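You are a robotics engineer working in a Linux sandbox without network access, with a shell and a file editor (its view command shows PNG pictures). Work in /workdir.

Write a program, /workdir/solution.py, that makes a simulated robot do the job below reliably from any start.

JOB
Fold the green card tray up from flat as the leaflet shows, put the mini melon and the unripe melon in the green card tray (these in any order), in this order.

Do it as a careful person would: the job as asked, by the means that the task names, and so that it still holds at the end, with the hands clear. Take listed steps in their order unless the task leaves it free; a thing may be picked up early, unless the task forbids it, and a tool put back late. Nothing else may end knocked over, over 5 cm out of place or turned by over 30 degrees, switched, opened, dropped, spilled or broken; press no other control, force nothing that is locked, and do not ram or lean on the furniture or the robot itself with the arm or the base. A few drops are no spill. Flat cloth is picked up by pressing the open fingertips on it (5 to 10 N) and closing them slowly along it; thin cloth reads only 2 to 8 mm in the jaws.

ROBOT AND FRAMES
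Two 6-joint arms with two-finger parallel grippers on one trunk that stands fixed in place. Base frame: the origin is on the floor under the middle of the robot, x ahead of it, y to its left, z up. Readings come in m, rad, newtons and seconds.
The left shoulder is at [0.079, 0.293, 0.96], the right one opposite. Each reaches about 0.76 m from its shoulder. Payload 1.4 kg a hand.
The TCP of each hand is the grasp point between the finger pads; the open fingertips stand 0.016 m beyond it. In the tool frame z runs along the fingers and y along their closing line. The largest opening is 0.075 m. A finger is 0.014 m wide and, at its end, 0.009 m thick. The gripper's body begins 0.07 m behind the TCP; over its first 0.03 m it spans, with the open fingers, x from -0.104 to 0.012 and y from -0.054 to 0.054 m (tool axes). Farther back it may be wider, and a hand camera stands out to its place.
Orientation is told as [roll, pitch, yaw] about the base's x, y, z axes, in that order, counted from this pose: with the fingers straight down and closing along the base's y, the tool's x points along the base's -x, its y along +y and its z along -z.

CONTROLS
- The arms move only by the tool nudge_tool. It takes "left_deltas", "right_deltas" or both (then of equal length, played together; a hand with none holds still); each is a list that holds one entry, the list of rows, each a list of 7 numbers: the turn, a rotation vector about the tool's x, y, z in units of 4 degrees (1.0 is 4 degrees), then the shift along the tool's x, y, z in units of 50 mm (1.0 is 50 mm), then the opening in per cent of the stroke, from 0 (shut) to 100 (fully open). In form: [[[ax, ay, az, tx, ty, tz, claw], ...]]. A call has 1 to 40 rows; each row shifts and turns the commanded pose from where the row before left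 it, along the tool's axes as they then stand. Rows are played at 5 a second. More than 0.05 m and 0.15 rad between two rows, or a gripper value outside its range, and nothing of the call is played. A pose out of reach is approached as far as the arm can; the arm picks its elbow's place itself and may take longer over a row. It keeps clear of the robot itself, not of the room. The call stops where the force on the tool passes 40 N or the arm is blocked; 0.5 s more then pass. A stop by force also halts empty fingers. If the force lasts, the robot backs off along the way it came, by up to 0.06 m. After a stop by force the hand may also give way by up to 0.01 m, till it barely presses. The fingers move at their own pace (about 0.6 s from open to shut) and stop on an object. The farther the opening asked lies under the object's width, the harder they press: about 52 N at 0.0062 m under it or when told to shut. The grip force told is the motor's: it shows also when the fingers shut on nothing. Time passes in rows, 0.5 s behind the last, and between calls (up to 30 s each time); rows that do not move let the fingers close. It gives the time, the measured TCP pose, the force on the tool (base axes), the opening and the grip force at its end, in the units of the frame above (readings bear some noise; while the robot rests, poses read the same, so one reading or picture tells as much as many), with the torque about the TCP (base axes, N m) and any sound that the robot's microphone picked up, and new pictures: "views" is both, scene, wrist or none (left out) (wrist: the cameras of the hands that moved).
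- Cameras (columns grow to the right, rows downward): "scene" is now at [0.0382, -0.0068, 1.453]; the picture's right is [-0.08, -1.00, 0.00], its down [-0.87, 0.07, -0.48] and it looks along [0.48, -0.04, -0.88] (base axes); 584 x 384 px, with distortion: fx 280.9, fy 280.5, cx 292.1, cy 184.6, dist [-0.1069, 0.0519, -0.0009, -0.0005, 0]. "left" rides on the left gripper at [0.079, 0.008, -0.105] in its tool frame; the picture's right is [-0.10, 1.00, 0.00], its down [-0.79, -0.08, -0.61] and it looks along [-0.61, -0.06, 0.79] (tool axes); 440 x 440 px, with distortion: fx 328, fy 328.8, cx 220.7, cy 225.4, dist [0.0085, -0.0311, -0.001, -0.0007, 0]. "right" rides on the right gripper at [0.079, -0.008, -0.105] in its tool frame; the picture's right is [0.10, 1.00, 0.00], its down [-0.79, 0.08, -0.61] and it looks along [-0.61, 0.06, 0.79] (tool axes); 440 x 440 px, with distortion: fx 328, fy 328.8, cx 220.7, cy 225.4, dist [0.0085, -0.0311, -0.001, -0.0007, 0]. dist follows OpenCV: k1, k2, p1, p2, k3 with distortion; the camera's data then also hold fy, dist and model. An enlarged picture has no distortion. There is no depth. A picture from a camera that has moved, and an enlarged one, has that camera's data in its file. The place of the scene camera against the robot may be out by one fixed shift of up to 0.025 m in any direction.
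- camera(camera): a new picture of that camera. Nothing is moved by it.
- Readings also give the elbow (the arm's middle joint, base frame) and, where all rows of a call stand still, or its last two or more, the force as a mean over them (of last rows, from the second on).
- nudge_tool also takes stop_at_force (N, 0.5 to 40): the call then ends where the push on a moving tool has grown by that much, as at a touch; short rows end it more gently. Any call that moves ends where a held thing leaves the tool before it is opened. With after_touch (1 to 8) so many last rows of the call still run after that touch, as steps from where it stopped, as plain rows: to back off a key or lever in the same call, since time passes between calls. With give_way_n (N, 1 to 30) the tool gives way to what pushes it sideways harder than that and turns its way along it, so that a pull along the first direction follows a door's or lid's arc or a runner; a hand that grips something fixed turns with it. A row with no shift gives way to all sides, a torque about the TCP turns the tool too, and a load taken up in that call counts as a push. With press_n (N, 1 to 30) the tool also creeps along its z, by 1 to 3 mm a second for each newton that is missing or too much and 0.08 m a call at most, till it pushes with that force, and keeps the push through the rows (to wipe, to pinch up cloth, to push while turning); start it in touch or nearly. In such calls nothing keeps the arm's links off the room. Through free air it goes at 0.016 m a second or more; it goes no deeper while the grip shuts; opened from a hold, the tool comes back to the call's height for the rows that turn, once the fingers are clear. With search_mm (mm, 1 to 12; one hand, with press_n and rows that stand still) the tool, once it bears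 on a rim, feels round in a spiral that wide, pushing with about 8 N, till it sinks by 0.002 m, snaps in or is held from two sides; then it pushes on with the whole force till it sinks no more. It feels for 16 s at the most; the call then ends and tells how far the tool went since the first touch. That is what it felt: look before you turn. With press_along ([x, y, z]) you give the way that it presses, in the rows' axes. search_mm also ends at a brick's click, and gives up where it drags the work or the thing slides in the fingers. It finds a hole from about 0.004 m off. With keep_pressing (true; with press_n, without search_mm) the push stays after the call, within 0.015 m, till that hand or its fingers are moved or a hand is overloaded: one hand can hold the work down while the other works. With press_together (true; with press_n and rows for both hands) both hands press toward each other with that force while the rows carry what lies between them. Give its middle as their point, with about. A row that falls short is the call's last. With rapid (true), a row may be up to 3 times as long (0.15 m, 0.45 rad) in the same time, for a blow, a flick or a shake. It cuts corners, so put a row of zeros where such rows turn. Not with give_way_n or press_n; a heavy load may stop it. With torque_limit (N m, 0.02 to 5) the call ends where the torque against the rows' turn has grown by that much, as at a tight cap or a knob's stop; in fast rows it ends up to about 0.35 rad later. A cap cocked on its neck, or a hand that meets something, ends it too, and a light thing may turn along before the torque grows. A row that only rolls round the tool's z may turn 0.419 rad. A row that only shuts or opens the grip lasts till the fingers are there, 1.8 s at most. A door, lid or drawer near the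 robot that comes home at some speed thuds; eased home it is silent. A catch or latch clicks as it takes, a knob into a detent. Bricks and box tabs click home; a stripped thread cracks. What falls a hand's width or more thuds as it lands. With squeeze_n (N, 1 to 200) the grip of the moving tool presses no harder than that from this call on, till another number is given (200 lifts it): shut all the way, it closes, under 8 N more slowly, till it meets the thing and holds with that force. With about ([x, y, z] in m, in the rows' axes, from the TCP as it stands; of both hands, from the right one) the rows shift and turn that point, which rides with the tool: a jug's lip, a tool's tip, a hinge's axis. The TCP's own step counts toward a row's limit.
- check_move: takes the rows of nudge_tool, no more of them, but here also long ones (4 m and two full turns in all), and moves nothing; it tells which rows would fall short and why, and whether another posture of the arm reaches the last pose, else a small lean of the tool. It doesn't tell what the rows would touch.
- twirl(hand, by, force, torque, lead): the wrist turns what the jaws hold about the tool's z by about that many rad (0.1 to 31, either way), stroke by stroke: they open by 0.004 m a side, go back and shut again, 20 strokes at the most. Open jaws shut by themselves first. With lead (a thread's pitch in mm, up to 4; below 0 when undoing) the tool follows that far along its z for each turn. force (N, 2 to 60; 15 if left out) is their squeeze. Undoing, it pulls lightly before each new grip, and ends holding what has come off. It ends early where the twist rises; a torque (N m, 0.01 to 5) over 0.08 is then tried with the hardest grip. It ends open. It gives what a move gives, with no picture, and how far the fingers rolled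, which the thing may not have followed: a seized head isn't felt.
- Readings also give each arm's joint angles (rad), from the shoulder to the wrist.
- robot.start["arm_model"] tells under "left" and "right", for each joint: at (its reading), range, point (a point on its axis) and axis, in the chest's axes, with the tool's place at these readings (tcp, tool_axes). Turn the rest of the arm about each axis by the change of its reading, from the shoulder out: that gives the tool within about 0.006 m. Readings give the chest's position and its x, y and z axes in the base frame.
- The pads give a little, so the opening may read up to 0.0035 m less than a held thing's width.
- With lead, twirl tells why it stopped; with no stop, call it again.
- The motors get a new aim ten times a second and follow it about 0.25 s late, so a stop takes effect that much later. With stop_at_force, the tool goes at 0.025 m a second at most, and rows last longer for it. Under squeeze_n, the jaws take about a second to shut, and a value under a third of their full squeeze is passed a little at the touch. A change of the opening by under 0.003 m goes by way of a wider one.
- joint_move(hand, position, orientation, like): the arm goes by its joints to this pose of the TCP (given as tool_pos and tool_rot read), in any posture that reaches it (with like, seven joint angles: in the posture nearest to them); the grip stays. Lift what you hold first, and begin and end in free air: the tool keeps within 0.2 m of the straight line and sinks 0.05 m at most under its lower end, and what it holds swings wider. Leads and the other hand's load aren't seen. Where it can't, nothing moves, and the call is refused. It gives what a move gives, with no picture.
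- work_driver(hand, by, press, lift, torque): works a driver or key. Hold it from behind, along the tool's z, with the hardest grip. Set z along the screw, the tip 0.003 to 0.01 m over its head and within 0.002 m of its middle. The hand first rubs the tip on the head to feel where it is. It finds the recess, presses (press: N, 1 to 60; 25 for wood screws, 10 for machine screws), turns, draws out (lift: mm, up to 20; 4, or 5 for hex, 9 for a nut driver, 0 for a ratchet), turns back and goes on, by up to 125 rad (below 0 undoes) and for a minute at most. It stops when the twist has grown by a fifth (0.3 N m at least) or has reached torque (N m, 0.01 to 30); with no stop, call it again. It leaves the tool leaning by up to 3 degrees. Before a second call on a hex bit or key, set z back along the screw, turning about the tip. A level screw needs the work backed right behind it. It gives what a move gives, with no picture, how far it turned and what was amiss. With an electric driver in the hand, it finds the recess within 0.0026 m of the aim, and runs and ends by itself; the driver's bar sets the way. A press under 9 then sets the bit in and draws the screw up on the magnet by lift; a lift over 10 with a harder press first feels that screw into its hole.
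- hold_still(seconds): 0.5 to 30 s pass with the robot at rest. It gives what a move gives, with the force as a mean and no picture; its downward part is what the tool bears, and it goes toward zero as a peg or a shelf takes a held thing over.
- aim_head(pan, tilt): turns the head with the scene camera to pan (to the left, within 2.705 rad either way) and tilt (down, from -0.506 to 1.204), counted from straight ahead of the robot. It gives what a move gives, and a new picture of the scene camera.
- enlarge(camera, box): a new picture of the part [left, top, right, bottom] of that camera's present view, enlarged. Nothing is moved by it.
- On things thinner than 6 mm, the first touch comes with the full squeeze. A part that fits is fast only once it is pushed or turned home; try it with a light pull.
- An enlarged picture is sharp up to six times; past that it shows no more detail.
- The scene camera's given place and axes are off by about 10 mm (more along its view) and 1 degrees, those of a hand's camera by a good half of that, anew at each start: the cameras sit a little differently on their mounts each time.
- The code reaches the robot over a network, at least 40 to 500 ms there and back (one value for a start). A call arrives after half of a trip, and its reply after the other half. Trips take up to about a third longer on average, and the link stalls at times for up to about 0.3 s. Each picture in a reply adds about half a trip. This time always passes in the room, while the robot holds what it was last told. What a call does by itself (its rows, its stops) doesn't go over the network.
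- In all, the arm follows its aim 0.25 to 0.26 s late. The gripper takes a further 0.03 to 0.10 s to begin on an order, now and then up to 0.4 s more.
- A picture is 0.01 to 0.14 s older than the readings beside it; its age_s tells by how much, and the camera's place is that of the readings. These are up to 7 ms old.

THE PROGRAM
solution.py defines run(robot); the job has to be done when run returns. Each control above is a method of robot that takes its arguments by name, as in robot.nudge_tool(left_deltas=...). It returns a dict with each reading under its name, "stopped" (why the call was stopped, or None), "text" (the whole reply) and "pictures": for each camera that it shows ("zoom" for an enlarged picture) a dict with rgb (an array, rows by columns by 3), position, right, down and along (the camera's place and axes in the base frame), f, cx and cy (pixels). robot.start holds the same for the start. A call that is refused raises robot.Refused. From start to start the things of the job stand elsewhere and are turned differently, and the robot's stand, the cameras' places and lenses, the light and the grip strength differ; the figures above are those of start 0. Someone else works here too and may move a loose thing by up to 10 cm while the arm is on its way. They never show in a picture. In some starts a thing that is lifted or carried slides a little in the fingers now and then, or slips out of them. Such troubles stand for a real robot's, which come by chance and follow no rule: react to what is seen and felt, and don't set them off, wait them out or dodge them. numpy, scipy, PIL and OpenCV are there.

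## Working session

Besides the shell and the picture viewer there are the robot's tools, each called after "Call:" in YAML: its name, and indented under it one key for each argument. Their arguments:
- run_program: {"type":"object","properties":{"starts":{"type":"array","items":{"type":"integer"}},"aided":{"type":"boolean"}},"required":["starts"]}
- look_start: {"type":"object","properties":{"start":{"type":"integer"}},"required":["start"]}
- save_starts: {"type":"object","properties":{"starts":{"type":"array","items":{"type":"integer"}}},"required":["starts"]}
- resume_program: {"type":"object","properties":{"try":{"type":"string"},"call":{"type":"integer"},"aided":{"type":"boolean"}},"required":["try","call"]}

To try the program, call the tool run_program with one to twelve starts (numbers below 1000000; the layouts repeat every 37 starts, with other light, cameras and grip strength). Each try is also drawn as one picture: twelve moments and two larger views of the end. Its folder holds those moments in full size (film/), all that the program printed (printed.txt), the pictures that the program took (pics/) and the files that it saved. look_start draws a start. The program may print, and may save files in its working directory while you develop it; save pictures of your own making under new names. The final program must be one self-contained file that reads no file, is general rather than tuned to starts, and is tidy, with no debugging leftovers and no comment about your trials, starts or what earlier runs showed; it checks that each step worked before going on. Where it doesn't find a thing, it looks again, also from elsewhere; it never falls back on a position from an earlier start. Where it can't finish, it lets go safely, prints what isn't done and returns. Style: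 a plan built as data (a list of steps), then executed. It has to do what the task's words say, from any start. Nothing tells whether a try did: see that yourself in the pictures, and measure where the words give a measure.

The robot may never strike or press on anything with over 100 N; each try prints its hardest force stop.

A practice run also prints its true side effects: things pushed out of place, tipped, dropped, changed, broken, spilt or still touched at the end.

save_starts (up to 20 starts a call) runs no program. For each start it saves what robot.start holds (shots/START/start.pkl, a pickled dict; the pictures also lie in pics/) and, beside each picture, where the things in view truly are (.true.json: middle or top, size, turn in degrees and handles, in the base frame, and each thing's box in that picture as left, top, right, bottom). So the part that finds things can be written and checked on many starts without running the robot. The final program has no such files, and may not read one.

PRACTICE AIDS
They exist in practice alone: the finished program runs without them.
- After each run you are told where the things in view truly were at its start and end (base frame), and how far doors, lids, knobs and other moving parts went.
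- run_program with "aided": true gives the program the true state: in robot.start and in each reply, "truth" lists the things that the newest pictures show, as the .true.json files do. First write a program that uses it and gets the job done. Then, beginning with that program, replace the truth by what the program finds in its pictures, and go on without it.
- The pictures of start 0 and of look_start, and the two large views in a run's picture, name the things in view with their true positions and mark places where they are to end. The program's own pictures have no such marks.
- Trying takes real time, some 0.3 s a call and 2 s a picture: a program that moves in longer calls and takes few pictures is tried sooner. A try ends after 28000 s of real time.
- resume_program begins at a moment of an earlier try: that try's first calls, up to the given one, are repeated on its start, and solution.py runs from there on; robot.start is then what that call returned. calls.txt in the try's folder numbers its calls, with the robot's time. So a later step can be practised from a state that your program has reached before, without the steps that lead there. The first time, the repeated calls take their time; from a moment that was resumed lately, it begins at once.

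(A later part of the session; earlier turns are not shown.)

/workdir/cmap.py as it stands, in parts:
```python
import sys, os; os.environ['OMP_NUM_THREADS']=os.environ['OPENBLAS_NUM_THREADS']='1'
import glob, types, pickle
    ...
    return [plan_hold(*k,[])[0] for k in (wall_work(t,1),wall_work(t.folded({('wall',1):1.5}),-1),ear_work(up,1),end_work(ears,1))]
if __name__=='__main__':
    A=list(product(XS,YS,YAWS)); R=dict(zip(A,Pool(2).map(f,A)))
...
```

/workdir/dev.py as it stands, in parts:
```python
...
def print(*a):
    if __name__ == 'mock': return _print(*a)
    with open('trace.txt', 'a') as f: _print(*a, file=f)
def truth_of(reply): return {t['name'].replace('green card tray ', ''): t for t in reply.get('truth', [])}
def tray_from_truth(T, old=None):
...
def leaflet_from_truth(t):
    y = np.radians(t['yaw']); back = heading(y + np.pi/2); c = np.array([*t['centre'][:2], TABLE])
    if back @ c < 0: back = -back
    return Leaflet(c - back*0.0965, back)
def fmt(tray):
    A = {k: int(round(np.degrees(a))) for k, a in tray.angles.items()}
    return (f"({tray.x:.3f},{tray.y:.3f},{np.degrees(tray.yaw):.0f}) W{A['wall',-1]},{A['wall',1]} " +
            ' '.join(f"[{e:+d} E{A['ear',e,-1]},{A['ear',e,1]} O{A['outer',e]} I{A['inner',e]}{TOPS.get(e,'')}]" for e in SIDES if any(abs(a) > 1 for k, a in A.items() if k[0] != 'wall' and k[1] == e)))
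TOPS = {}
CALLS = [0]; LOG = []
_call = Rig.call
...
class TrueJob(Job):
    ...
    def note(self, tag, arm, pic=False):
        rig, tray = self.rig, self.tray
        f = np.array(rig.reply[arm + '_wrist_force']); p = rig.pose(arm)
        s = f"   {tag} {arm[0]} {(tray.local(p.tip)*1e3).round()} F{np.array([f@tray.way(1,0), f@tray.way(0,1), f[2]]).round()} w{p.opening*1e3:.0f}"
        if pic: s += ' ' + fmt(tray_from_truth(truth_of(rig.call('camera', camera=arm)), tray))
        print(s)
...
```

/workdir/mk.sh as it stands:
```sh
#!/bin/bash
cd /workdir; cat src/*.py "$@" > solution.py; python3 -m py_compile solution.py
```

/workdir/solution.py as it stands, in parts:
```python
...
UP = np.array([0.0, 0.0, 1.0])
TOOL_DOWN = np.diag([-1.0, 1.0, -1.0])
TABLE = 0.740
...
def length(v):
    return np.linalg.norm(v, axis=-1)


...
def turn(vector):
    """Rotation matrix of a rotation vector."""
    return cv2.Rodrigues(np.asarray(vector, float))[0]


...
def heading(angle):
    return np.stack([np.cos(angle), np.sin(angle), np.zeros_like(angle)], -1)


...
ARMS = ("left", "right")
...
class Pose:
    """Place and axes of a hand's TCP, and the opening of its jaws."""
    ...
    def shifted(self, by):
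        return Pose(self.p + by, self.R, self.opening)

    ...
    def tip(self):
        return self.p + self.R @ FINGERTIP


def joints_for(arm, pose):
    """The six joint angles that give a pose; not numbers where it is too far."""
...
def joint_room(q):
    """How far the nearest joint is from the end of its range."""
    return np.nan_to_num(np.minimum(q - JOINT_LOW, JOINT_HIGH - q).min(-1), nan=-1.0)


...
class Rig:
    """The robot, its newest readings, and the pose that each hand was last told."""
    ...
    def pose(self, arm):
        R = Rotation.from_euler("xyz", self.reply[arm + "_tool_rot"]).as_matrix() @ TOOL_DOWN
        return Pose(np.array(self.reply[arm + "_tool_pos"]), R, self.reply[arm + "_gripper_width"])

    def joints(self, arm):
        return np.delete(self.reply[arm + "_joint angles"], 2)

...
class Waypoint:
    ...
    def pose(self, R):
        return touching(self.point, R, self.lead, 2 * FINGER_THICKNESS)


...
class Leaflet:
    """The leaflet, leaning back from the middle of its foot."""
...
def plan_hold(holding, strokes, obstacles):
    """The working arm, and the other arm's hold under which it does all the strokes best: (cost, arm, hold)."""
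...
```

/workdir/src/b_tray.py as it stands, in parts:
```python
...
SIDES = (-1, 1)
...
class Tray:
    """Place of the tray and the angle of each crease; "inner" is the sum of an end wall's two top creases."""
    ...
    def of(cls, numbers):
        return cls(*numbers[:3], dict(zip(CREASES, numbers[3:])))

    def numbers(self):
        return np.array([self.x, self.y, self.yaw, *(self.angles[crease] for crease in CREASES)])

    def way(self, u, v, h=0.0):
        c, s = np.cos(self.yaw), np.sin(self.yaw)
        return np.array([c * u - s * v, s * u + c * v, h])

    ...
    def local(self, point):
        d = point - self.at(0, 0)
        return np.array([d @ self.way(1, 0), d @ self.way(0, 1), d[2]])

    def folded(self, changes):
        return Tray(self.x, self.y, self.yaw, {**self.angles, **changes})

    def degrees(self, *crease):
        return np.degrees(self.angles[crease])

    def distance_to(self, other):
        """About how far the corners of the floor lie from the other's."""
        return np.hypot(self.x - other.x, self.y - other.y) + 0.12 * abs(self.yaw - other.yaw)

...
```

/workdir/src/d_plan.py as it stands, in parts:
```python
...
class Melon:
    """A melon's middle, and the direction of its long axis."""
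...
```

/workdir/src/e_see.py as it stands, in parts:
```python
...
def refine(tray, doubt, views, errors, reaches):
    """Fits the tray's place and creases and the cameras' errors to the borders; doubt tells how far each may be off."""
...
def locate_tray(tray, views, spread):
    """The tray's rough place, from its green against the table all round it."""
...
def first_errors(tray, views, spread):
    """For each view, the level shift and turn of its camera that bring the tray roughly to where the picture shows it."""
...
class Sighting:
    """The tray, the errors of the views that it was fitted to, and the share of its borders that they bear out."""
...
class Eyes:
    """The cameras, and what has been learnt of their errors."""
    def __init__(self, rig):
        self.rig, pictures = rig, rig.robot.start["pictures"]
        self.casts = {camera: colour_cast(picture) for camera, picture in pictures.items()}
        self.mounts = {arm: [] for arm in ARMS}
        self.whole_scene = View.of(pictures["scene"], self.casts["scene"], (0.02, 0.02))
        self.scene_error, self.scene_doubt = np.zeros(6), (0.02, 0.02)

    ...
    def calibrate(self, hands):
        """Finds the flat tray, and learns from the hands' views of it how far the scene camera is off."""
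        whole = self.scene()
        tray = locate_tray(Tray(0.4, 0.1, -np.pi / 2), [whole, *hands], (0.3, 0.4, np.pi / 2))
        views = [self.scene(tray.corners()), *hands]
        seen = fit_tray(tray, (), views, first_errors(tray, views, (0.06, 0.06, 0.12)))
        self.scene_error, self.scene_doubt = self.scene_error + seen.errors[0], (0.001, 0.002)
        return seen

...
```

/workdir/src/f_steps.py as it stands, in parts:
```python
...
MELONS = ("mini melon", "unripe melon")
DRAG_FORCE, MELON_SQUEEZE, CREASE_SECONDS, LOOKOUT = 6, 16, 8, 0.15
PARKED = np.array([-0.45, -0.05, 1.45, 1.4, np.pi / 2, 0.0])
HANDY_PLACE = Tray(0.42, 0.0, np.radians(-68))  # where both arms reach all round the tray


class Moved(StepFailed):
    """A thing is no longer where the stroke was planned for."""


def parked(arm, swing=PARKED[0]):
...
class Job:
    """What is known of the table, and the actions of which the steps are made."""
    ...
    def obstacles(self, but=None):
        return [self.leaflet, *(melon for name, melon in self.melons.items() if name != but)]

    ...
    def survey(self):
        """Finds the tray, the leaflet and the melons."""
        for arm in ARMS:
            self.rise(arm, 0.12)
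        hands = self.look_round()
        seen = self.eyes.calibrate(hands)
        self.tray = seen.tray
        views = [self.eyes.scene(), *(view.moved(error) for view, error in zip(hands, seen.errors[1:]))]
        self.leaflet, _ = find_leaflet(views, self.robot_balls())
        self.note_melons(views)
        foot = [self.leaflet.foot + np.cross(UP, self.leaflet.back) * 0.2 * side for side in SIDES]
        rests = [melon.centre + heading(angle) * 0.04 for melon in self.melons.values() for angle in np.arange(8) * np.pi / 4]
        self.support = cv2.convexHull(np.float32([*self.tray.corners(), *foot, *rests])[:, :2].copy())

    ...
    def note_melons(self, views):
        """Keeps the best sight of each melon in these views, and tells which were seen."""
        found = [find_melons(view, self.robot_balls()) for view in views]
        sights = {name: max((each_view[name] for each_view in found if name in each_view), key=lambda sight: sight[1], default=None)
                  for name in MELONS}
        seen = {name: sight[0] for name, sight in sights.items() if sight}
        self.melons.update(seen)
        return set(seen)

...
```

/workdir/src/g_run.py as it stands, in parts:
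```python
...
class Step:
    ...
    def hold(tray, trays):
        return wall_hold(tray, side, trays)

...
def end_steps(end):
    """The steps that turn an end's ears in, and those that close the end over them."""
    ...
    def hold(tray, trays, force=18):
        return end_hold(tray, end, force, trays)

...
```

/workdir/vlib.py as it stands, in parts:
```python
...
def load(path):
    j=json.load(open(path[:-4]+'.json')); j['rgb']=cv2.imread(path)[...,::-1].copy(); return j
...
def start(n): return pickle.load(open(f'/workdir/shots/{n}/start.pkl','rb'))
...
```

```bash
            rig.bear_down(self.holder, float(force))
            self.hold_force = force
        _, posture = self.beside_holder(step.stroke(self.tray))
        if posture is None:
            raise StepFailed("the free arm finds no posture for its stroke")
        return self.line_up(posture, step.stroke)

    def set_before(self, posture):
        """Sets the fingertips a little before the start of a stroke; one that starts on the table is fitted to its felt height."""
        first = posture.path[0]
        start = posture.pose(0).shifted(-first.lead * 0.014)
        if first.point[2] > TABLE + 0.005:
            self.descend(posture.arm, start)
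            return posture
        self.descend(posture.arm, start.shifted(UP * 0.016))
        start = start.shifted(UP * (TABLE - first.point[2]))
        height = self.rig.touch_down(posture.arm, start, 0.009)
        return posture.shifted(UP * (-0.006 if height is None else height - start.p[2]))

    def push_through(self, step, seconds=0):
        """Runs a step's stroke and stays at its end, so that the crease takes a set."""
        posture = self.set_before(self.get_set(step))
        arm, first, start = posture.arm, posture.path[0], posture.pose(0)
        self.expect(step)
        self.rig.move(arm, [pushing(arm, start.shifted(first.lead * 0.014 * (t - 1)), first.force * t) for t in (0.33, 0.67)] + posture.aims())
        self.note("pushed", arm)
        if seconds:
            self.rig.wait(seconds)
        return posture

    def expect(self, step):
        self.tray = self.tray.folded({crease: np.radians(angle) for crease, angle in step.result.items()})

    def withdraw(self, step, arm, way, **options):
        """Takes the hand off the card, and looks what has become of it."""
        self.rig.move(arm, way, step=0.015, **options)
        self.look_back(arm, step.creases())

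    def lift_edge(self, step):
        posture = self.set_before(self.get_set(step))
        rig, arm, lead, start = self.rig, posture.arm, posture.path[0].lead, posture.pose(0)
        rig.move(arm, [pushing(arm, start.shifted(-lead * before), lead * push - UP * down)
                       for before, push, down in [(0.009, 1, 2), (0.004, 3, 2), (0, 5, 3), (0, 8, 3), (0, 10, 3), (0, 10, 1)]])
        beyond = lead @ (rig.pose(arm).tip - start.tip)
        self.note(f"at edge {beyond * 1e3:.0f} dz {posture.shift[2] * 1e3:.0f}", arm)
        if beyond < 0.02:
            self.expect(step)
            rig.move(arm, posture.shifted(lead * max(beyond - 0.002, 0)).aims())
            self.note("lifted", arm)
        here = Pose(rig.pose(arm).p, posture.R)
        self.withdraw(step, arm, [here.shifted(UP * 0.004), here.shifted(UP * 0.01 - lead * 0.045)])

    def fold_wall(self, step):
        posture = self.push_through(step, CREASE_SECONDS)
        out = -posture.path[0].lead
        self.withdraw(step, posture.arm, [posture.pose(-1).shifted(UP * up + out * off) for up, off in ((0.015, 0.012), (0.035, 0.035), (0.06, 0.05))])

    def turn_ear(self, step):
        posture = self.push_through(step, CREASE_SECONDS)
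        inward = posture.path[-1].lead
        self.withdraw(step, posture.arm, [posture.pose(index) for index in range(len(posture.path) - 1, -1, -2) if posture.path[index].lead @ inward > 0])

    def nudge(self, step):
        posture = self.push_through(step)
        self.withdraw(step, posture.arm, [posture.pose(0).shifted(-posture.path[0].lead * 0.012)])

    def raise_flap(self, step):
        posture = self.push_through(step, CREASE_SECONDS)
        out = -posture.path[0].lead
        self.withdraw(step, posture.arm, [posture.pose(-1).shifted(UP * up + out * off) for up, off in ((0.01, 0.04), (0.035, 0.06))])

    def roll_flap(self, step):
        """The stroke, and then a pinch that rises a little, so that the tabs pass over the floor."""
        rig, before = self.rig, self.rig.clicks
        posture = self.push_through(step)
        arm, last, out = posture.arm, posture.pose(-1), -posture.path[0].lead
        shut = last.shifted(out * (last.opening - 0.008) / 2 + UP * 0.003).opened(0.0)
        rig.move(arm, [shut.shifted(-out * 0.004)] * 2 + [shut] * 3)
        self.note("pinched", arm)
        clear = shut.shifted(-out * 0.004).opened(0.035)
        rig.move(arm, [clear] * 3)
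        self.clicks[step.end] = rig.clicks - before
        self.withdraw(step, arm, [clear.shifted(UP * 0.08)])

    def press_top(self, step):
        before = self.rig.clicks
        posture = self.get_set(step)
        self.descend(posture.arm, posture.pose(0).shifted(UP * 0.012))
        self.rig.move(posture.arm, posture.aims(), step=0.004)
        self.note("pressed", posture.arm)
        self.clicks[step.end] += self.rig.clicks - before
        self.withdraw(step, posture.arm, [posture.pose(0).shifted(UP * 0.02)])

    # ---- the melons

    def holds(self, arm):
        """Whether a hand has a melon in its jaws."""
        if self.held and self.rig.pose(self.held.arm).opening < 0.035:
            self.held = None
        return bool(self.held) and self.held.arm == arm

    def carries(self, name):
        return any(map(self.holds, ARMS)) and self.held.name == name

    def in_tray(self, name):
        return name in self.melons and (np.abs(self.tray.local(self.melons[name].centre)) < [HALF_LENGTH - 0.02, HALF_WIDTH - 0.012, 0.055]).all()

    def plan_grasp(self, name, arms, like=None):
        choices = [(arm, melon_grasp(self.melons[name], arm, short, like)) for arm in arms for short in (0, 0.008, 0.014, 0.02, 0.025)]
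        _, posture = plan_alone(choices, [Ground, self.tray, *self.obstacles(but=name)])
        if posture is None:
            raise StepFailed(f"no hand can reach the {name}")
        return posture

    def pick_melon(self, step):
        """Closes in on a melon in stages, looking at it anew at each."""
        rig, name = self.rig, step.melon
        self.let_go()
        if name not in self.melons and name not in self.note_melons([*self.look_round(), self.eyes.scene()]):
            raise StepFailed(f"the {name} is not seen")
        posture = self.plan_grasp(name, ARMS)
        arm = posture.arm
        self.make_way(posture)
        self.travel(arm, posture.pose(0))
        for stage in (1, 2):
            planned = self.melons.pop(name)
            if name not in self.note_melons([self.eyes.hand(arm)]) or length(self.melons[name].centre - planned.centre) > 0.035:
                self.rise(arm, 0.05)
                raise Moved(f"the {name} is not where it was")
            posture = self.plan_grasp(name, [arm], posture.R)
            rig.move(arm, [posture.pose(stage - 1), posture.pose(stage)], step=0.012)
            self.note(f"stage {stage}", arm)
        grip = posture.pose(-1)
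        rig.move(arm, [posture.pose(-2), grip], step=0.002)
        rig.move(arm, [grip.opened(0.0)] * 5, squeeze_n=MELON_SQUEEZE)
        axis = heading(self.melons.pop(name).yaw) @ posture.R
        self.held = Held(name, arm, rig.pose(arm).opening, posture.path[-1].short, np.arctan(axis[2] / axis[0]))
        self.note("gripped", arm)
        self.rise(arm, 0.05)
        self.note("risen", arm)

    def lay_melon(self, step):
        """Sets the held melon down on the tray's floor, and looks whether it lies there."""
        rig, held, arm = self.rig, self.held, self.held.arm

        def stroke(tray, u, spin):
            melon = Melon(tray.at(u, 0, CARD + MELON_WIDE + 0.003), tray.yaw + spin)
            room = min([tray.room_for(melon.balls(), ["floor"]).min(), *(thing.room_for(melon.balls()).min() for thing in self.obstacles())])
            return melon_lay(tray, melon, held, 100 * max(0.02 - room, 0) + 20 * (room < 0.002))

        makers = [partial(stroke, u=u, spin=spin) for u in (-0.075, -0.055, 0.055, 0.075) for spin in np.arange(12) * np.pi / 6]
        (_, posture), maker = min(((plan_alone([(arm, maker(self.tray))], self.obstacles()), maker) for maker in makers),
                                  key=lambda option: option[0][0])
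        if posture is None:
            raise StepFailed("the hand cannot get into the tray")
        self.make_way(posture)
        posture = self.line_up(posture, maker)
        pose = posture.pose(-1)
        self.descend(arm, pose.shifted(UP * 0.025).opened(0.0))
        height = rig.touch_down(arm, pose.opened(0.0), 0.018)
        posture = posture.shifted(UP * ((height or rig.pose(arm).p[2]) - pose.p[2]))
        self.note(f"laid {posture.shift[2] * 1e3:.0f}", arm)
        pose = posture.pose(-1)
        rig.move(arm, [pose.opened(0.0)] + [pose.opened(held.width + more) for more in (0.004, 0.008, 0.014)], squeeze_n=200)
        self.held = None
        rig.move(arm, [posture.pose(0)], step=0.012)
        self.travel(arm, self.lookout(arm, rig.told[arm]))
        self.look([arm])
        self.note_melons([self.eyes.hand(arm), self.eyes.scene(self.tray.corners())])


E
cat > src/g_run.py <<'E'
# ------------------------------------------------------------------ the plan

@dataclass(eq=False)
class Step:
    """One step: its action, the test that it is done, and for a fold its stroke, its hold and the angles it should leave.

    A step that is not needed only tidies up for the next, and is passed over when its tries are spent.
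    """
    name: str
    action: Callable
    done: Callable
    stroke: Callable = None
    hold: Callable = None
    result: dict = field(default_factory=dict)
    also_moves: tuple = ()
    end: int = 0
    melon: str = ""
    tries: int = 4
    needed: bool = True

    def creases(self):
        return (*self.result, *self.also_moves)


WALL_NAMES, END_NAMES = {-1: "near", 1: "far"}, {-1: "left", 1: "right"}


def wall_steps(side):
    wall, name = ("wall", side), f"the {WALL_NAMES[side]} long wall"

    def hold(tray, trays):
        return wall_hold(tray, side, trays)

    return (Step(f"lift {name}", Job.lift_edge, lambda job: job.tray.degrees(*wall) > 8, lambda tray: edge_lift(tray, wall), hold, {wall: 18}, tries=6),
            Step(f"fold {name}", Job.fold_wall, lambda job: job.tray.degrees(*wall) > 72, lambda tray: wall_fold(tray, side), hold,
                 {wall: 86, ("ear", -1, side): -12, ("ear", 1, side): -12}))


def end_steps(end):
    """The steps that turn an end's ears in, and those that close the end over them."""
    outer, inner, name = ("outer", end), ("inner", end), f"the {END_NAMES[end]} end"
    walls, ears = [("wall", side) for side in SIDES], [("ear", end, side) for side in SIDES]

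    def hold(tray, trays, force=18):
        return end_hold(tray, end, force, trays)

    def rolled(job):
        return job.tray.degrees(*outer) > 78 and job.tray.degrees(*inner) > 160

    def lifted(job):
        start, rising, *_ = job.tray.panels()[inner]
        return rolled(job) or (start + INNER * rising)[2] > TABLE + 0.01

    def ear_steps(side):
        ear, wall, ear_name = ("ear", end, side), ("wall", side), f"the {WALL_NAMES[side]} ear of {name}"
        turn_in = Step(f"turn in {ear_name}", Job.turn_ear, lambda job: rolled(job) or job.tray.degrees(*ear) > 70,
                       lambda tray: ear_turn(tray, end, side), hold, {ear: 87}, (wall,))
        return (turn_in,
                replace(turn_in, name=f"square {ear_name}", done=lambda job: rolled(job) or job.tray.degrees(*ear) > 81, tries=2, needed=False),
                Step(f"ease back {ear_name}", Job.nudge, lambda job: rolled(job) or job.tray.degrees(*ear) < 95,
                     lambda tray: ear_ease(tray, end, side), hold, {ear: 88}, (wall,), tries=2, needed=False),
                Step(f"straighten the {WALL_NAMES[side]} long wall", Job.nudge, lambda job: rolled(job) or job.tray.degrees(*wall) > 84,
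                     lambda tray: wall_nudge(tray, side), hold, {wall: 86}, tries=2, needed=False))

    turn_in, square, ease, straighten = zip(*map(ear_steps, SIDES))
    return [turn_in[0], square[0], turn_in[1], square[1]], [
        *turn_in, *square, *ease, *straighten,
        Step(f"lift the flap of {name}", Job.lift_edge, lifted, lambda tray: edge_lift(tray, outer), partial(hold, force=24), {outer: 6, inner: 6}, tries=6),
        Step(f"raise the outer wall of {name}", Job.raise_flap, lambda job: job.tray.degrees(*outer) > 24, lambda tray: flap_raise(tray, end),
             hold, {outer: 38, inner: 34}, (*walls, *ears)),
        Step(f"roll the inner wall of {name} over", Job.roll_flap, rolled, lambda tray: flap_roll(tray, end), hold, {outer: 90, inner: 180}, end=end),
        Step(f"press the tabs of {name} home", Job.press_top, lambda job: job.clicks[end] >= 2, lambda tray: top_press(tray, end), hold,
             {outer: 90, inner: 180}, end=end)]


def melon_steps(name):
    return [Step(f"pick up the {name}", Job.pick_melon, lambda job: job.in_tray(name) or job.carries(name), melon=name, tries=6),
            Step(f"lay the {name} in the tray", Job.lay_melon, lambda job: job.in_tray(name), melon=name, tries=6)]


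def make_plan(melons):
    """The stages in the leaflet's order. Within a stage, the first step that is not done is the next."""
    (lift_far, fold_far), (lift_near, fold_near) = wall_steps(1), wall_steps(-1)
    (left_ears, close_left), (right_ears, close_right) = end_steps(-1), end_steps(1)
    return [("raise the long walls", [lift_far, lift_near, fold_near, fold_far]),
            ("turn the ears in", left_ears + right_ears),
            ("close the right end", close_right),
            ("close the left end", close_left),
            ("put the melons in the tray", [step for name in melons for step in melon_steps(name)])]


def do_stage(job, steps, later):
    """Works through a stage, and backs off, looks and tries again where a step goes wrong."""
    tries, ready = Counter(), False
    while step := next((step for step in steps if not step.done(job) and (step.needed or tries[step] < step.tries)), None):
        if tries[step] >= step.tries:
            raise StepFailed(f"could not {step.name}")
        tries[step] += 1
        try:
            if step.stroke and not ready:
                folds = dict.fromkeys(steps + later * bool(job.handles()))
                job.make_room([fold for fold in folds if fold.stroke and fold.needed and not fold.done(job)])
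            ready = True
            job.begin(step)
            step.action(job, step)
        except Moved as trouble:
            job.note(f"MOVED {trouble}", "left")
            tries[step], ready = tries[step] - 0.75, False
        except StepFailed as trouble:
            print(f"Trouble in trying to {step.name}: {trouble}")
            ready = False
            job.back_off()
            with suppress(StepFailed):
                job.look(ARMS, step.creases())


def run(robot):
    job = JOB(robot)
    job.survey()
    nearest_first = sorted(MELONS, key=lambda name: length(job.melons[name].centre - ARM_BASE["right"]) if name in job.melons else np.inf)
    plan = make_plan(nearest_first)
    try:
        while plan:
            do_stage(job, plan[0][1], [step for _, steps in plan[1:] for step in steps])
            plan.pop(0)
    except StepFailed as trouble:
        print(f"Stopped: {trouble}. Not done: {'; '.join(title for title, _ in plan)}.")
    job.back_off()

E
sed -i 's/^from dataclasses import dataclass, field, replace/from collections import Counter\nfrom contextlib import suppress\nfrom dataclasses import dataclass, field, replace\nfrom functools import partial/; s/^from itertools import product/from itertools import islice, product/' src/a_arm.py; head -16 src/a_arm.py
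```

```text
"""Folds a roll-end card tray up from its flat blank and puts two melons into it."""
from collections import Counter
from contextlib import suppress
from dataclasses import dataclass, field, replace
from functools import partial
from itertools import islice, product
from typing import Callable

import cv2
import numpy as np
from scipy.optimize import least_squares
from scipy.spatial.transform import Rotation

# ------------------------------------------------------------------ geometry
# Vectors lie along an array's last axis, so most functions here take one item or many.
```

```bash
cd /workdir; df -h . | tail -1; python3 - <<'E'
s=open('src/f_steps.py').read()
s=s.replace("HANDY_PLACE = Tray(0.42, 0.0, np.radians(-68))  # where both arms reach all round the tray\n","")
open('src/f_steps.py','w').write(s)
s=open('src/b_tray.py').read()
s=s.rstrip()+"\n\n\nHANDY_PLACE = Tray(0.42, 0.0, np.radians(-68))  # where both arms reach all round the tray\n\n\n"
open('src/b_tray.py','w').write(s)
s=open('src/e_see.py').read()
s=s.replace("locate_tray(Tray(0.4, 0.1, -np.pi / 2), [whole, *hands], (0.3, 0.4, np.pi / 2))","locate_tray(HANDY_PLACE, [whole, *hands], (0.3, 0.4, np.pi / 2))")
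open('src/e_see.py','w').write(s.rstrip()+'\n\n\n')
for f in('a_arm','c_rig','d_plan'):
    s=open(f'src/{f}.py').read(); open(f'src/{f}.py','w').write(s.rstrip()+'\n\n\n')
s=open('dev.py').read()
s=s[:s.index('CALLS = [0]')]+'''CALLS = [0]; PICS = [0]; TRUE = {'tray': None, 'things': {}}; OVERRIDE = True
def keep(*item):
    if __name__ != 'mock':
        with open('log.pkl', 'ab') as f: pickle.dump(item, f)
_call = Rig.call
def call(self, control, **k):
    CALLS[0] += 1
    t0 = self.reply['clock']; r = _call(self, control, **k)
    rows = max([len(v[0]) for n, v in k.items() if n.endswith('_deltas')], default=0)
    if rows and not r['stopped'] and r['clock'] - t0 < rows*.2 + .45: print(f"   SHORT call {CALLS[0]} {r['clock']-t0:.1f}s for {rows} rows")
    picture = None
    if control in ('camera', 'enlarge'):
        PICS[0] += 1; picture = dict(next(iter(r['pictures'].values())) if control == 'x' else r['pictures']['zoom' if control == 'enlarge' else k['camera']])
        picture['rgb'] = cv2.imencode('.png', picture['rgb'])[1].tobytes()
        if T := truth_of(r):
            TRUE['things'].update(T)
            if TRUE['tray'] or 'green card tray' in T: TRUE['tray'] = tray_from_truth(T, TRUE['tray'])
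    keep('call', CALLS[0], control, k, {n: v for n, v in r.items() if n not in ('pictures', 'arm_model', 'text') and (picture or n != 'truth')}, picture)
    if r['heard']: print('   HEARD', r['heard'])
    if r['stopped']: print(f'   STOP #{CALLS[0]}', r['stopped'][:90])
    return r
Rig.call = call
def off(a, b):
    d = np.degrees(a.numbers() - b.numbers()); names = ['W-', 'W+', 'E--', 'E-+', 'E+-', 'E++', 'O-', 'O+', 'I-', 'I+']
    return f"{a.distance_to(b)*1e3:.0f}mm " + ' '.join(f'{n}{x:+.0f}' for n, x in zip(names, d[3:]) if abs(x) > (8 if n[0] == 'I' else 3.5))
class DevEyes(Eyes):
    def scene(self, around=None):
        self.taken.append(Eyes.scene(self, around)); return self.taken[-1]
    def hand(self, arm):
        self.taken.append(Eyes.hand(self, arm)); return self.taken[-1]
    def calibrate(self, hands):
        seen = Eyes.calibrate(self, hands); true = TRUE['tray']
        print('survey', fmt(seen.tray), f'share {seen.share:.2f}', true and off(seen.tray, true), 'scene', (seen.errors[0]*1e3).round(), 'mounts', {a[0]: len(m) for a, m in self.mounts.items()})
        keep('calibrate', CALLS[0], self.scene_error)
        return seen
    def sight(self, tray, arms, creases, search):
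        self.taken = []; first = CALLS[0] + 1; t0 = time.process_time()
        seen = Eyes.sight(self, tray, arms, creases, search); true = TRUE['tray']
        keep('sight', first, CALLS[0], tray.numbers(), arms, creases, search, self.scene_error, self.mounts, seen.tray.numbers(), seen.errors, seen.share, true and true.numbers())
        self.remark = f"s{seen.share:.2f}{'W' * (len(self.taken) > len(arms) + 1)} e{(seen.errors[1, :3]*1e3).round()}"
        if true:
            self.remark += ' off ' + off(seen.tray, true)
            if OVERRIDE:
                views = [replace(self.taken[-1], doubt=np.full(6, .01)), *self.taken[:len(arms)]]
                errors = np.vstack([np.zeros(6), first_errors(true, views[1:], (.04, .04, .12))])
                _, errors, _ = refine(true, np.r_[1e-5, 1e-5, 1e-5, np.full(10, .01)], views, errors, (.016, .011, .007, .005, .003))
                self.remark += f" true e{(errors[1, :3]*1e3).round()}"
                seen = Sighting(Tray.of(true.numbers()), errors, 1.0)
        return seen
class DevJob(Job):
    def __init__(self, robot):
        Job.__init__(self, robot); self.eyes = DevEyes(self.rig); self.eyes.taken = []
        keep('start', {**{k: v for k, v in robot.start.items() if k != 'pictures'}}, self.eyes.casts)
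        if T := truth_of(robot.start): TRUE['things'].update(T); TRUE['tray'] = tray_from_truth(T) if 'green card tray' in T else None
    def survey(self):
        Job.survey(self); T = TRUE['things']
        print('leaflet', self.leaflet.foot[:2], round(np.degrees(np.arctan2(*self.leaflet.back[1::-1]))), 'leaflet' in T and (leaflet_from_truth(T['leaflet']).foot - self.leaflet.foot)[:2])
        if OVERRIDE and 'leaflet' in T: self.leaflet = leaflet_from_truth(T['leaflet'])
    def note_melons(self, views):
        seen = Job.note_melons(self, views); T = TRUE['things']; keep('melons', CALLS[0], len(views), {n: (self.melons[n].centre, self.melons[n].yaw) for n in seen})
        print('   melons', *(f"{n[0]} {self.melons[n].centre}" + (f" off {((self.melons[n].centre - T[n]['centre'])*1e3).round()} {(np.degrees(self.melons[n].yaw) - T[n]['yaw'] + 90) % 180 - 90:.0f}" if n in T else '') for n in sorted(seen)))
        return seen
    def begin(self, step): print(f"== #{CALLS[0]} {self.rig.reply['clock']:.0f}s {step.name}")
    def look(self, arms, creases=(), search=False):
        try: return Job.look(self, arms, creases, search)
        finally: print(f"   {'SEE' if creases or search else 'aim'} {arms[0][0]}", fmt(self.tray) if creases or search else '', getattr(self.eyes, 'remark', ''))
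    def drag(self, goal):
        print(f'== #{CALLS[0]} drag to', fmt(goal)[:19]); Job.drag(self, goal)
    def note(self, tag, arm):
        rig, tray = self.rig, self.tray
        f = np.array(rig.reply[arm + '_wrist_force']); p = rig.pose(arm)
        s = f"   {tag} {arm[0]} {(tray.local(p.tip)*1e3).round()} F{np.array([f@tray.way(1,0), f@tray.way(0,1), f[2]]).round()} w{p.opening*1e3:.0f}"
        if TRUE['tray'] and __name__ != 'mock' and tag.split()[0] in ('pushed', 'pinched', 'lifted', 'pressed'): rig.call('camera', camera=arm); s += ' ' + fmt(TRUE['tray'])
        print(s)
    def get_set(self, step):
        p = Job.get_set(self, step); T = self.tray; R = p.R
        print(f"   hold {(T.local(self.rig.pose(self.holder).tip)[:2]*1e3).round()} posture {p.arm[0]} at {(T.local(p.path[0].point + p.shift)*1e3).round()} z({R[:,2]@T.way(1,0):.2f},{R[:,2]@T.way(0,1):.2f}) x{np.degrees(np.arctan2(R[:,0]@T.way(0,1),R[:,0]@T.way(1,0))):.0f}")
        return p
    def plan_grasp(self, name, arms, like=None):
        p = Job.plan_grasp(self, name, arms, like); m = self.melons[name]
        print(f"   grasp {p.arm[0]} short {p.path[-1].short*1e3:.0f} tilt {np.degrees(np.arccos(-p.R[2,2])):.0f} slope {np.degrees(np.arcsin(abs(p.R[2,1]))):.0f} skew {np.degrees(np.arcsin(abs(p.R[:,1]@heading(m.yaw)))):.0f}")
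        return p
JOB = DevJob
'''
open('dev.py','w').write(s)
E
cat > mock.py <<'E'
"""Kinematic smoke test: python3 mock.py START [-v].  Strokes are assumed to work, the eyes are faked (-e: real eyes on the start pictures)."""
import os; os.environ['OMP_NUM_THREADS']=os.environ['OPENBLAS_NUM_THREADS']='1'
import sys, json, pickle, time, io, contextlib, numpy as np
G = {'__name__': 'mock'}; import types; sys.modules['mock'] = types.ModuleType('mock'); exec(compile(open('/workdir/solution.py').read(), 'solution.py', 'exec'), G); globals().update({k: v for k, v in G.items() if not k.startswith('__') and k != 'print'})
class Refused(Exception): pass
class Robot:
    Refused = Refused
    def __init__(s, N):
        s.start = pickle.load(open(f'/workdir/shots/{N}/start.pkl', 'rb')); s.clock = 0; s.calls = 0; s.N = N; s.least = 0; s.heard = ''
        s.things = {t['name'].replace('green card tray ', ''): t for c in ('scene', 'left', 'right') for t in json.load(open(f'/workdir/shots/{N}/pics/000_{c}.true.json'))['things']}
        s.P = {a: Pose(np.array(s.start[a+'_tool_pos']), Rotation.from_euler('xyz', s.start[a+'_tool_rot']).as_matrix() @ TOOL_DOWN, .075) for a in ARMS}
    def reply(s, stopped=None, **k):
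        s.calls += 1; r = dict(stopped=stopped, text='', clock=s.clock, heard=s.heard, **k); s.heard = ''
        for a, P in s.P.items():
            P = P.shifted(UP * max(0, TABLE - P.tip[2]))
            q = joints_for(a, P)
            if joint_room(q) < -0.03: print('   MOCK out of range', a, q)
            r.update({a+'_tool_pos': list(P.p), a+'_tool_rot': list(Rotation.from_matrix(P.R @ TOOL_DOWN).as_euler('xyz')), a+'_gripper_width': max(P.opening, s.least),
                      a+'_joint angles': list(np.insert(q, 2, 0)), a+'_wrist_force': [0, 0, 0], a+'_finger_force': 0})
        return r
    def nudge_tool(s, squeeze_n=None, **k):
        s.clock += .7
        if squeeze_n: s.least = .053 * (squeeze_n == MELON_SQUEEZE)
        for a in ARMS:
            for row in k.get(a+'_deltas', [[]])[0]:
                row = np.array(row); P = s.P[a]; s.clock += .2
                assert len(k[a+'_deltas'][0]) <= 40 and length(row[3:6]) <= 1 and length(row[:3])*np.radians(4) <= .15 and np.isfinite(row).all(), row
                s.P[a] = P = Pose(P.p + P.R @ row[3:6]*.05, P.R @ turn(row[:3]*np.radians(4)), row[6]*.00075)
        return s.reply()
    def joint_move(s, **k): s.clock += 1; return s.reply()
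    def hold_still(s, seconds): s.clock += seconds; return s.reply()
    def camera(s, camera): return s.reply(pictures={camera: s.start['pictures'][camera]})
    def enlarge(s, camera, box): return s.reply(pictures={'zoom': s.start['pictures'][camera]})
class MockJob(DevJob):
    def __init__(s, robot):
        DevJob.__init__(s, robot); T = robot.things; e = s.eyes
        s.true = {k: Melon(np.array(T[k]['centre']), np.radians(T[k]['yaw'])) for k in MELONS}
        if '-e' in sys.argv: return
        e.hand = e.scene = lambda *a: e.whole_scene
        e.calibrate = lambda hands: Sighting(tray_from_truth(T), np.zeros((7, 6)), 1)
        e.sight = lambda tray, *a: Sighting(tray, np.zeros((3, 6)), 1)
        G['find_leaflet'] = lambda *a: (Leaflet(*pickle.load(open('/workdir/leaf.pkl', 'rb'))[robot.N % 37]), 200)
        G['find_melons'] = lambda *a: {k: (m, 1) for k, m in s.true.items() if not (s.held and s.held.name == k)}
    def note(s, tag, arm):
        if tag == 'pressed': s.rig.clicks += 2
        if tag.startswith('laid'): s.true[s.held.name] = Melon(s.rig.pose(arm).p + s.rig.pose(arm).R[:, 2] * s.held.short + UP * .014, np.arctan2(*s.rig.pose(arm).R[1::-1, 0]))
        DevJob.note(s, tag, arm)
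    def get_set(s, step):
        stroke = step.stroke(s.tray); s.costs.append(plan_hold(step.hold(s.tray, stroke.trays), stroke, s.obstacles())[0]); return DevJob.get_set(s, step)
    costs = []
G['JOB'] = MockJob
def one(N):
    R = Robot(N); out = io.StringIO(); t0 = time.process_time(); MockJob.costs = []
    with contextlib.redirect_stdout(out):
        try: G['run'](R)
        except Exception: import traceback; print('Trouble', traceback.format_exc()[-700:].replace('\n', '\nTrouble '))
    text = out.getvalue(); t = tray_from_truth(R.things)
    if '-v' not in sys.argv: text = ' ; '.join(dict.fromkeys(l.replace('Trouble in trying to', '!')[:150].split('drag ')[-1] for l in text.split('\n') if any(w in l for w in ('Trouble', 'Stopped', 'MOCK', 'drag'))))
    return f"{N} {fmt(t)[:18]} {R.clock:.0f}s cpu {time.process_time()-t0:.0f} costs {' '.join(f'{c:.0f}' for c in MockJob.costs)} {text}"
if __name__ == '__main__':
    from multiprocessing import Pool
    Ns = [int(a) for a in sys.argv[1:] if a[0] != '-'] or range(37)
    for line in Pool(2).imap(one, Ns): print(line, flush=True)
E
./mk.sh dev.py; time python3 mock.py 58 -v | cut -c1-170 | grep -v "aim \|SEE" | head -150
```

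```text
/dev/vda        252G  1.9G   80G   3% /
58 (0.410,0.066,-60)  142s cpu 5 costs 0 0 0 0 0 0    melons m [ 0.679 -0.071  0.772] u [0.712 0.023 0.772]
leaflet [0.469 0.253] 54 False
== #14 31s lift the far long wall
   hold [-45. -25.] posture l at [-25. 132.   0.] z(-0.00,0.10) x-180
   at edge 33 dz -0 l [-32. 108.   0.] F[0. 0. 0.] w0
== #28 58s lift the far long wall
   hold [-45. -25.] posture l at [-25. 132.   0.] z(-0.00,0.10) x-180
   at edge 33 dz -0 l [-32. 108.   0.] F[0. 0. 0.] w0
== #37 72s lift the far long wall
   hold [-45. -25.] posture l at [-25. 132.   0.] z(-0.00,0.10) x-180
   at edge 33 dz -0 l [-32. 108.   0.] F[0. 0. 0.] w0
== #46 86s lift the far long wall
   hold [-45. -25.] posture l at [-25. 132.   0.] z(-0.00,0.10) x-180
   at edge 33 dz -0 l [-32. 108.   0.] F[0. 0. 0.] w0
== #55 100s lift the far long wall
   hold [-45. -25.] posture l at [-25. 132.   0.] z(-0.00,0.10) x-180
   at edge 33 dz -0 l [-32. 108.   0.] F[0. 0. 0.] w0
== #64 113s lift the far long wall
   hold [-45. -25.] posture l at [-25. 132.   0.] z(-0.00,0.10) x-180
   at edge 33 dz -0 l [-32. 108.   0.] F[0. 0. 0.] w0
Stopped: could not lift the far long wall. Not done: raise the long walls; turn the ears in; close the right end; close the left end; put the melons in the tray.

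real	0m6.803s
user	0m5.890s
sys	0m0.382s
```

```bash
cd /workdir; sed -i "s/^G\['JOB'\] = MockJob/G['JOB'] = MockJob; G['pushing'] = lambda arm, pose, force: pose/" mock.py; time python3 mock.py 58 -v | cut -c1-150 | grep -v "aim \|SEE\|pushed\|at edge\|lifted" | head -100
```

```text
58 (0.410,0.066,-60)  212s cpu 32 costs 0 0 1 2 inf inf inf inf    melons m [ 0.679 -0.071  0.772] u [0.712 0.023 0.772]
leaflet [0.469 0.253] 54 False
== #14 31s lift the far long wall
   hold [-45. -25.] posture l at [-25. 132.   0.] z(-0.00,0.10) x-180
== #29 60s lift the near long wall
   hold [-0. 25.] posture r at [  -0. -132.    0.] z(-0.13,-0.10) x179
== #48 99s fold the near long wall
   hold [-45.  25.] posture r at [  35. -130.    6.] z(-0.37,0.07) x-178
== #63 137s fold the far long wall
   hold [85. -0.] posture l at [ -0. 130.   6.] z(0.37,0.05) x-116
== #78 drag to (0.380,0.036,-70) W
== #89 196s turn in the near ear of the left end
Trouble in trying to turn in the near ear of the left end: the arms cannot reach that part of the tray
== #93 203s turn in the near ear of the left end
Trouble in trying to turn in the near ear of the left end: the arms cannot reach that part of the tray
== #95 206s turn in the near ear of the left end
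Trouble in trying to turn in the near ear of the left end: the arms cannot reach that part of the tray
== #97 208s turn in the near ear of the left end
Trouble in trying to turn in the near ear of the left end: the arms cannot reach that part of the tray
Stopped: could not turn in the near ear of the left end. Not done: turn the ears in; close the right end; close the left end; put the melons in the tr

real	0m33.541s
user	0m32.262s
sys	0m0.234s
```

```bash
cd /workdir; cat > cmap.py <<'E'
import os; os.environ['OMP_NUM_THREADS']=os.environ['OPENBLAS_NUM_THREADS']='1'
from vlib import *
from multiprocessing import Pool
XS=[.34,.38,.42,.46,.50]; YS=[.18,.12,.06,0,-.06,-.12,-.18]; YAWS=[-50,-70,-90,-110,-130]
S=[s for s in end_steps(1)[1] if s.needed][:5]
def f(a):
    x,y,w=a; t=Tray(x,y,np.radians(w)).folded({('wall',s):np.radians(86) for s in SIDES}).folded({('ear',e,s):-.2 for s in SIDES for e in SIDES}); out=[]
    for s in S:
        k=s.stroke(t); out.append(plan_hold(s.hold(t,k.trays),k,[])[0]); t=t.folded({c:np.radians(v) for c,v in s.result.items()})
    return out
if __name__=='__main__':
    A=list(product(XS,YS,YAWS)); R=dict(zip(A,Pool(2).map(f,A)))
    for k,s in enumerate(S):
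        print(s.name,YAWS,YS)
        for x in XS[::-1]: print(f'{x:.2f} '+' | '.join(''.join('.' if R[x,y,w][k]>9.4 else f'{R[x,y,w][k]:.0f}' for y in YS) for w in YAWS))
E
time python3 cmap.py
```

```text
turn in the near ear of the right end [-50, -70, -90, -110, -130] [0.18, 0.12, 0.06, 0, -0.06, -0.12, -0.18]
0.50 322111. | 111111. | 2211111 | ..2222. | .......
0.46 2111112 | 1111112 | 2211111 | ..32222 | .......
0.42 1111111 | 1111111 | 2221111 | ...2222 | .......
0.38 1111111 | 1111111 | 2221111 | .....44 | .......
0.34 1112222 | 1111111 | 3332222 | ....... | .......
turn in the far ear of the right end [-50, -70, -90, -110, -130] [0.18, 0.12, 0.06, 0, -0.06, -0.12, -0.18]
0.50 ....... | ....... | ....... | .22222. | .......
0.46 ....... | ......4 | ..22111 | .222112 | ....3..
0.42 .....32 | ....322 | 2211111 | .322211 | ....22.
0.38 ....222 | ..22111 | 2221111 | .322211 | ....222
0.34 .3.2211 | .211111 | 2221111 | ..32211 | ....322
lift the flap of the right end [-50, -70, -90, -110, -130] [0.18, 0.12, 0.06, 0, -0.06, -0.12, -0.18]
0.50 ....... | ...111. | 1000001 | 000000. | 0000...
0.46 ....... | .110001 | 0000000 | 0000001 | 00000..
0.42 ..21111 | 1000000 | 0000000 | 0000000 | 111111.
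0.38 .110000 | 0000000 | 0000000 | 0000000 | .......
0.34 1000000 | 0000000 | 0000000 | 2222222 | .......
raise the outer wall of the right end [-50, -70, -90, -110, -130] [0.18, 0.12, 0.06, 0, -0.06, -0.12, -0.18]
0.50 .....3. | 100000. | 1000000 | 000000. | 1001...
0.46 .211112 | 1000000 | 0000000 | 0000001 | 00000..
0.42 1000001 | 0000000 | 0000000 | 0000000 | 110001.
0.38 0000000 | 0000000 | 0000000 | 0000000 | .322222
0.34 0000000 | 0000000 | 0000000 | 1111000 | .......
roll the inner wall of the right end over [-50, -70, -90, -110, -130] [0.18, 0.12, 0.06, 0, -0.06, -0.12, -0.18]
0.50 ....... | ..0000. | 2000001 | 100000. | 1011...
0.46 ....112 | .000000 | 0000000 | 0000001 | 00000..
0.42 ..10000 | 0000000 | 0000000 | 0000000 | 000000.
0.38 .000000 | 0000000 | 0000000 | 0000000 | 0000001
0.34 1000000 | 0000000 | 0000000 | 0000000 | .......
real	0m26.075s
user	0m47.340s
sys	0m0.194s
```

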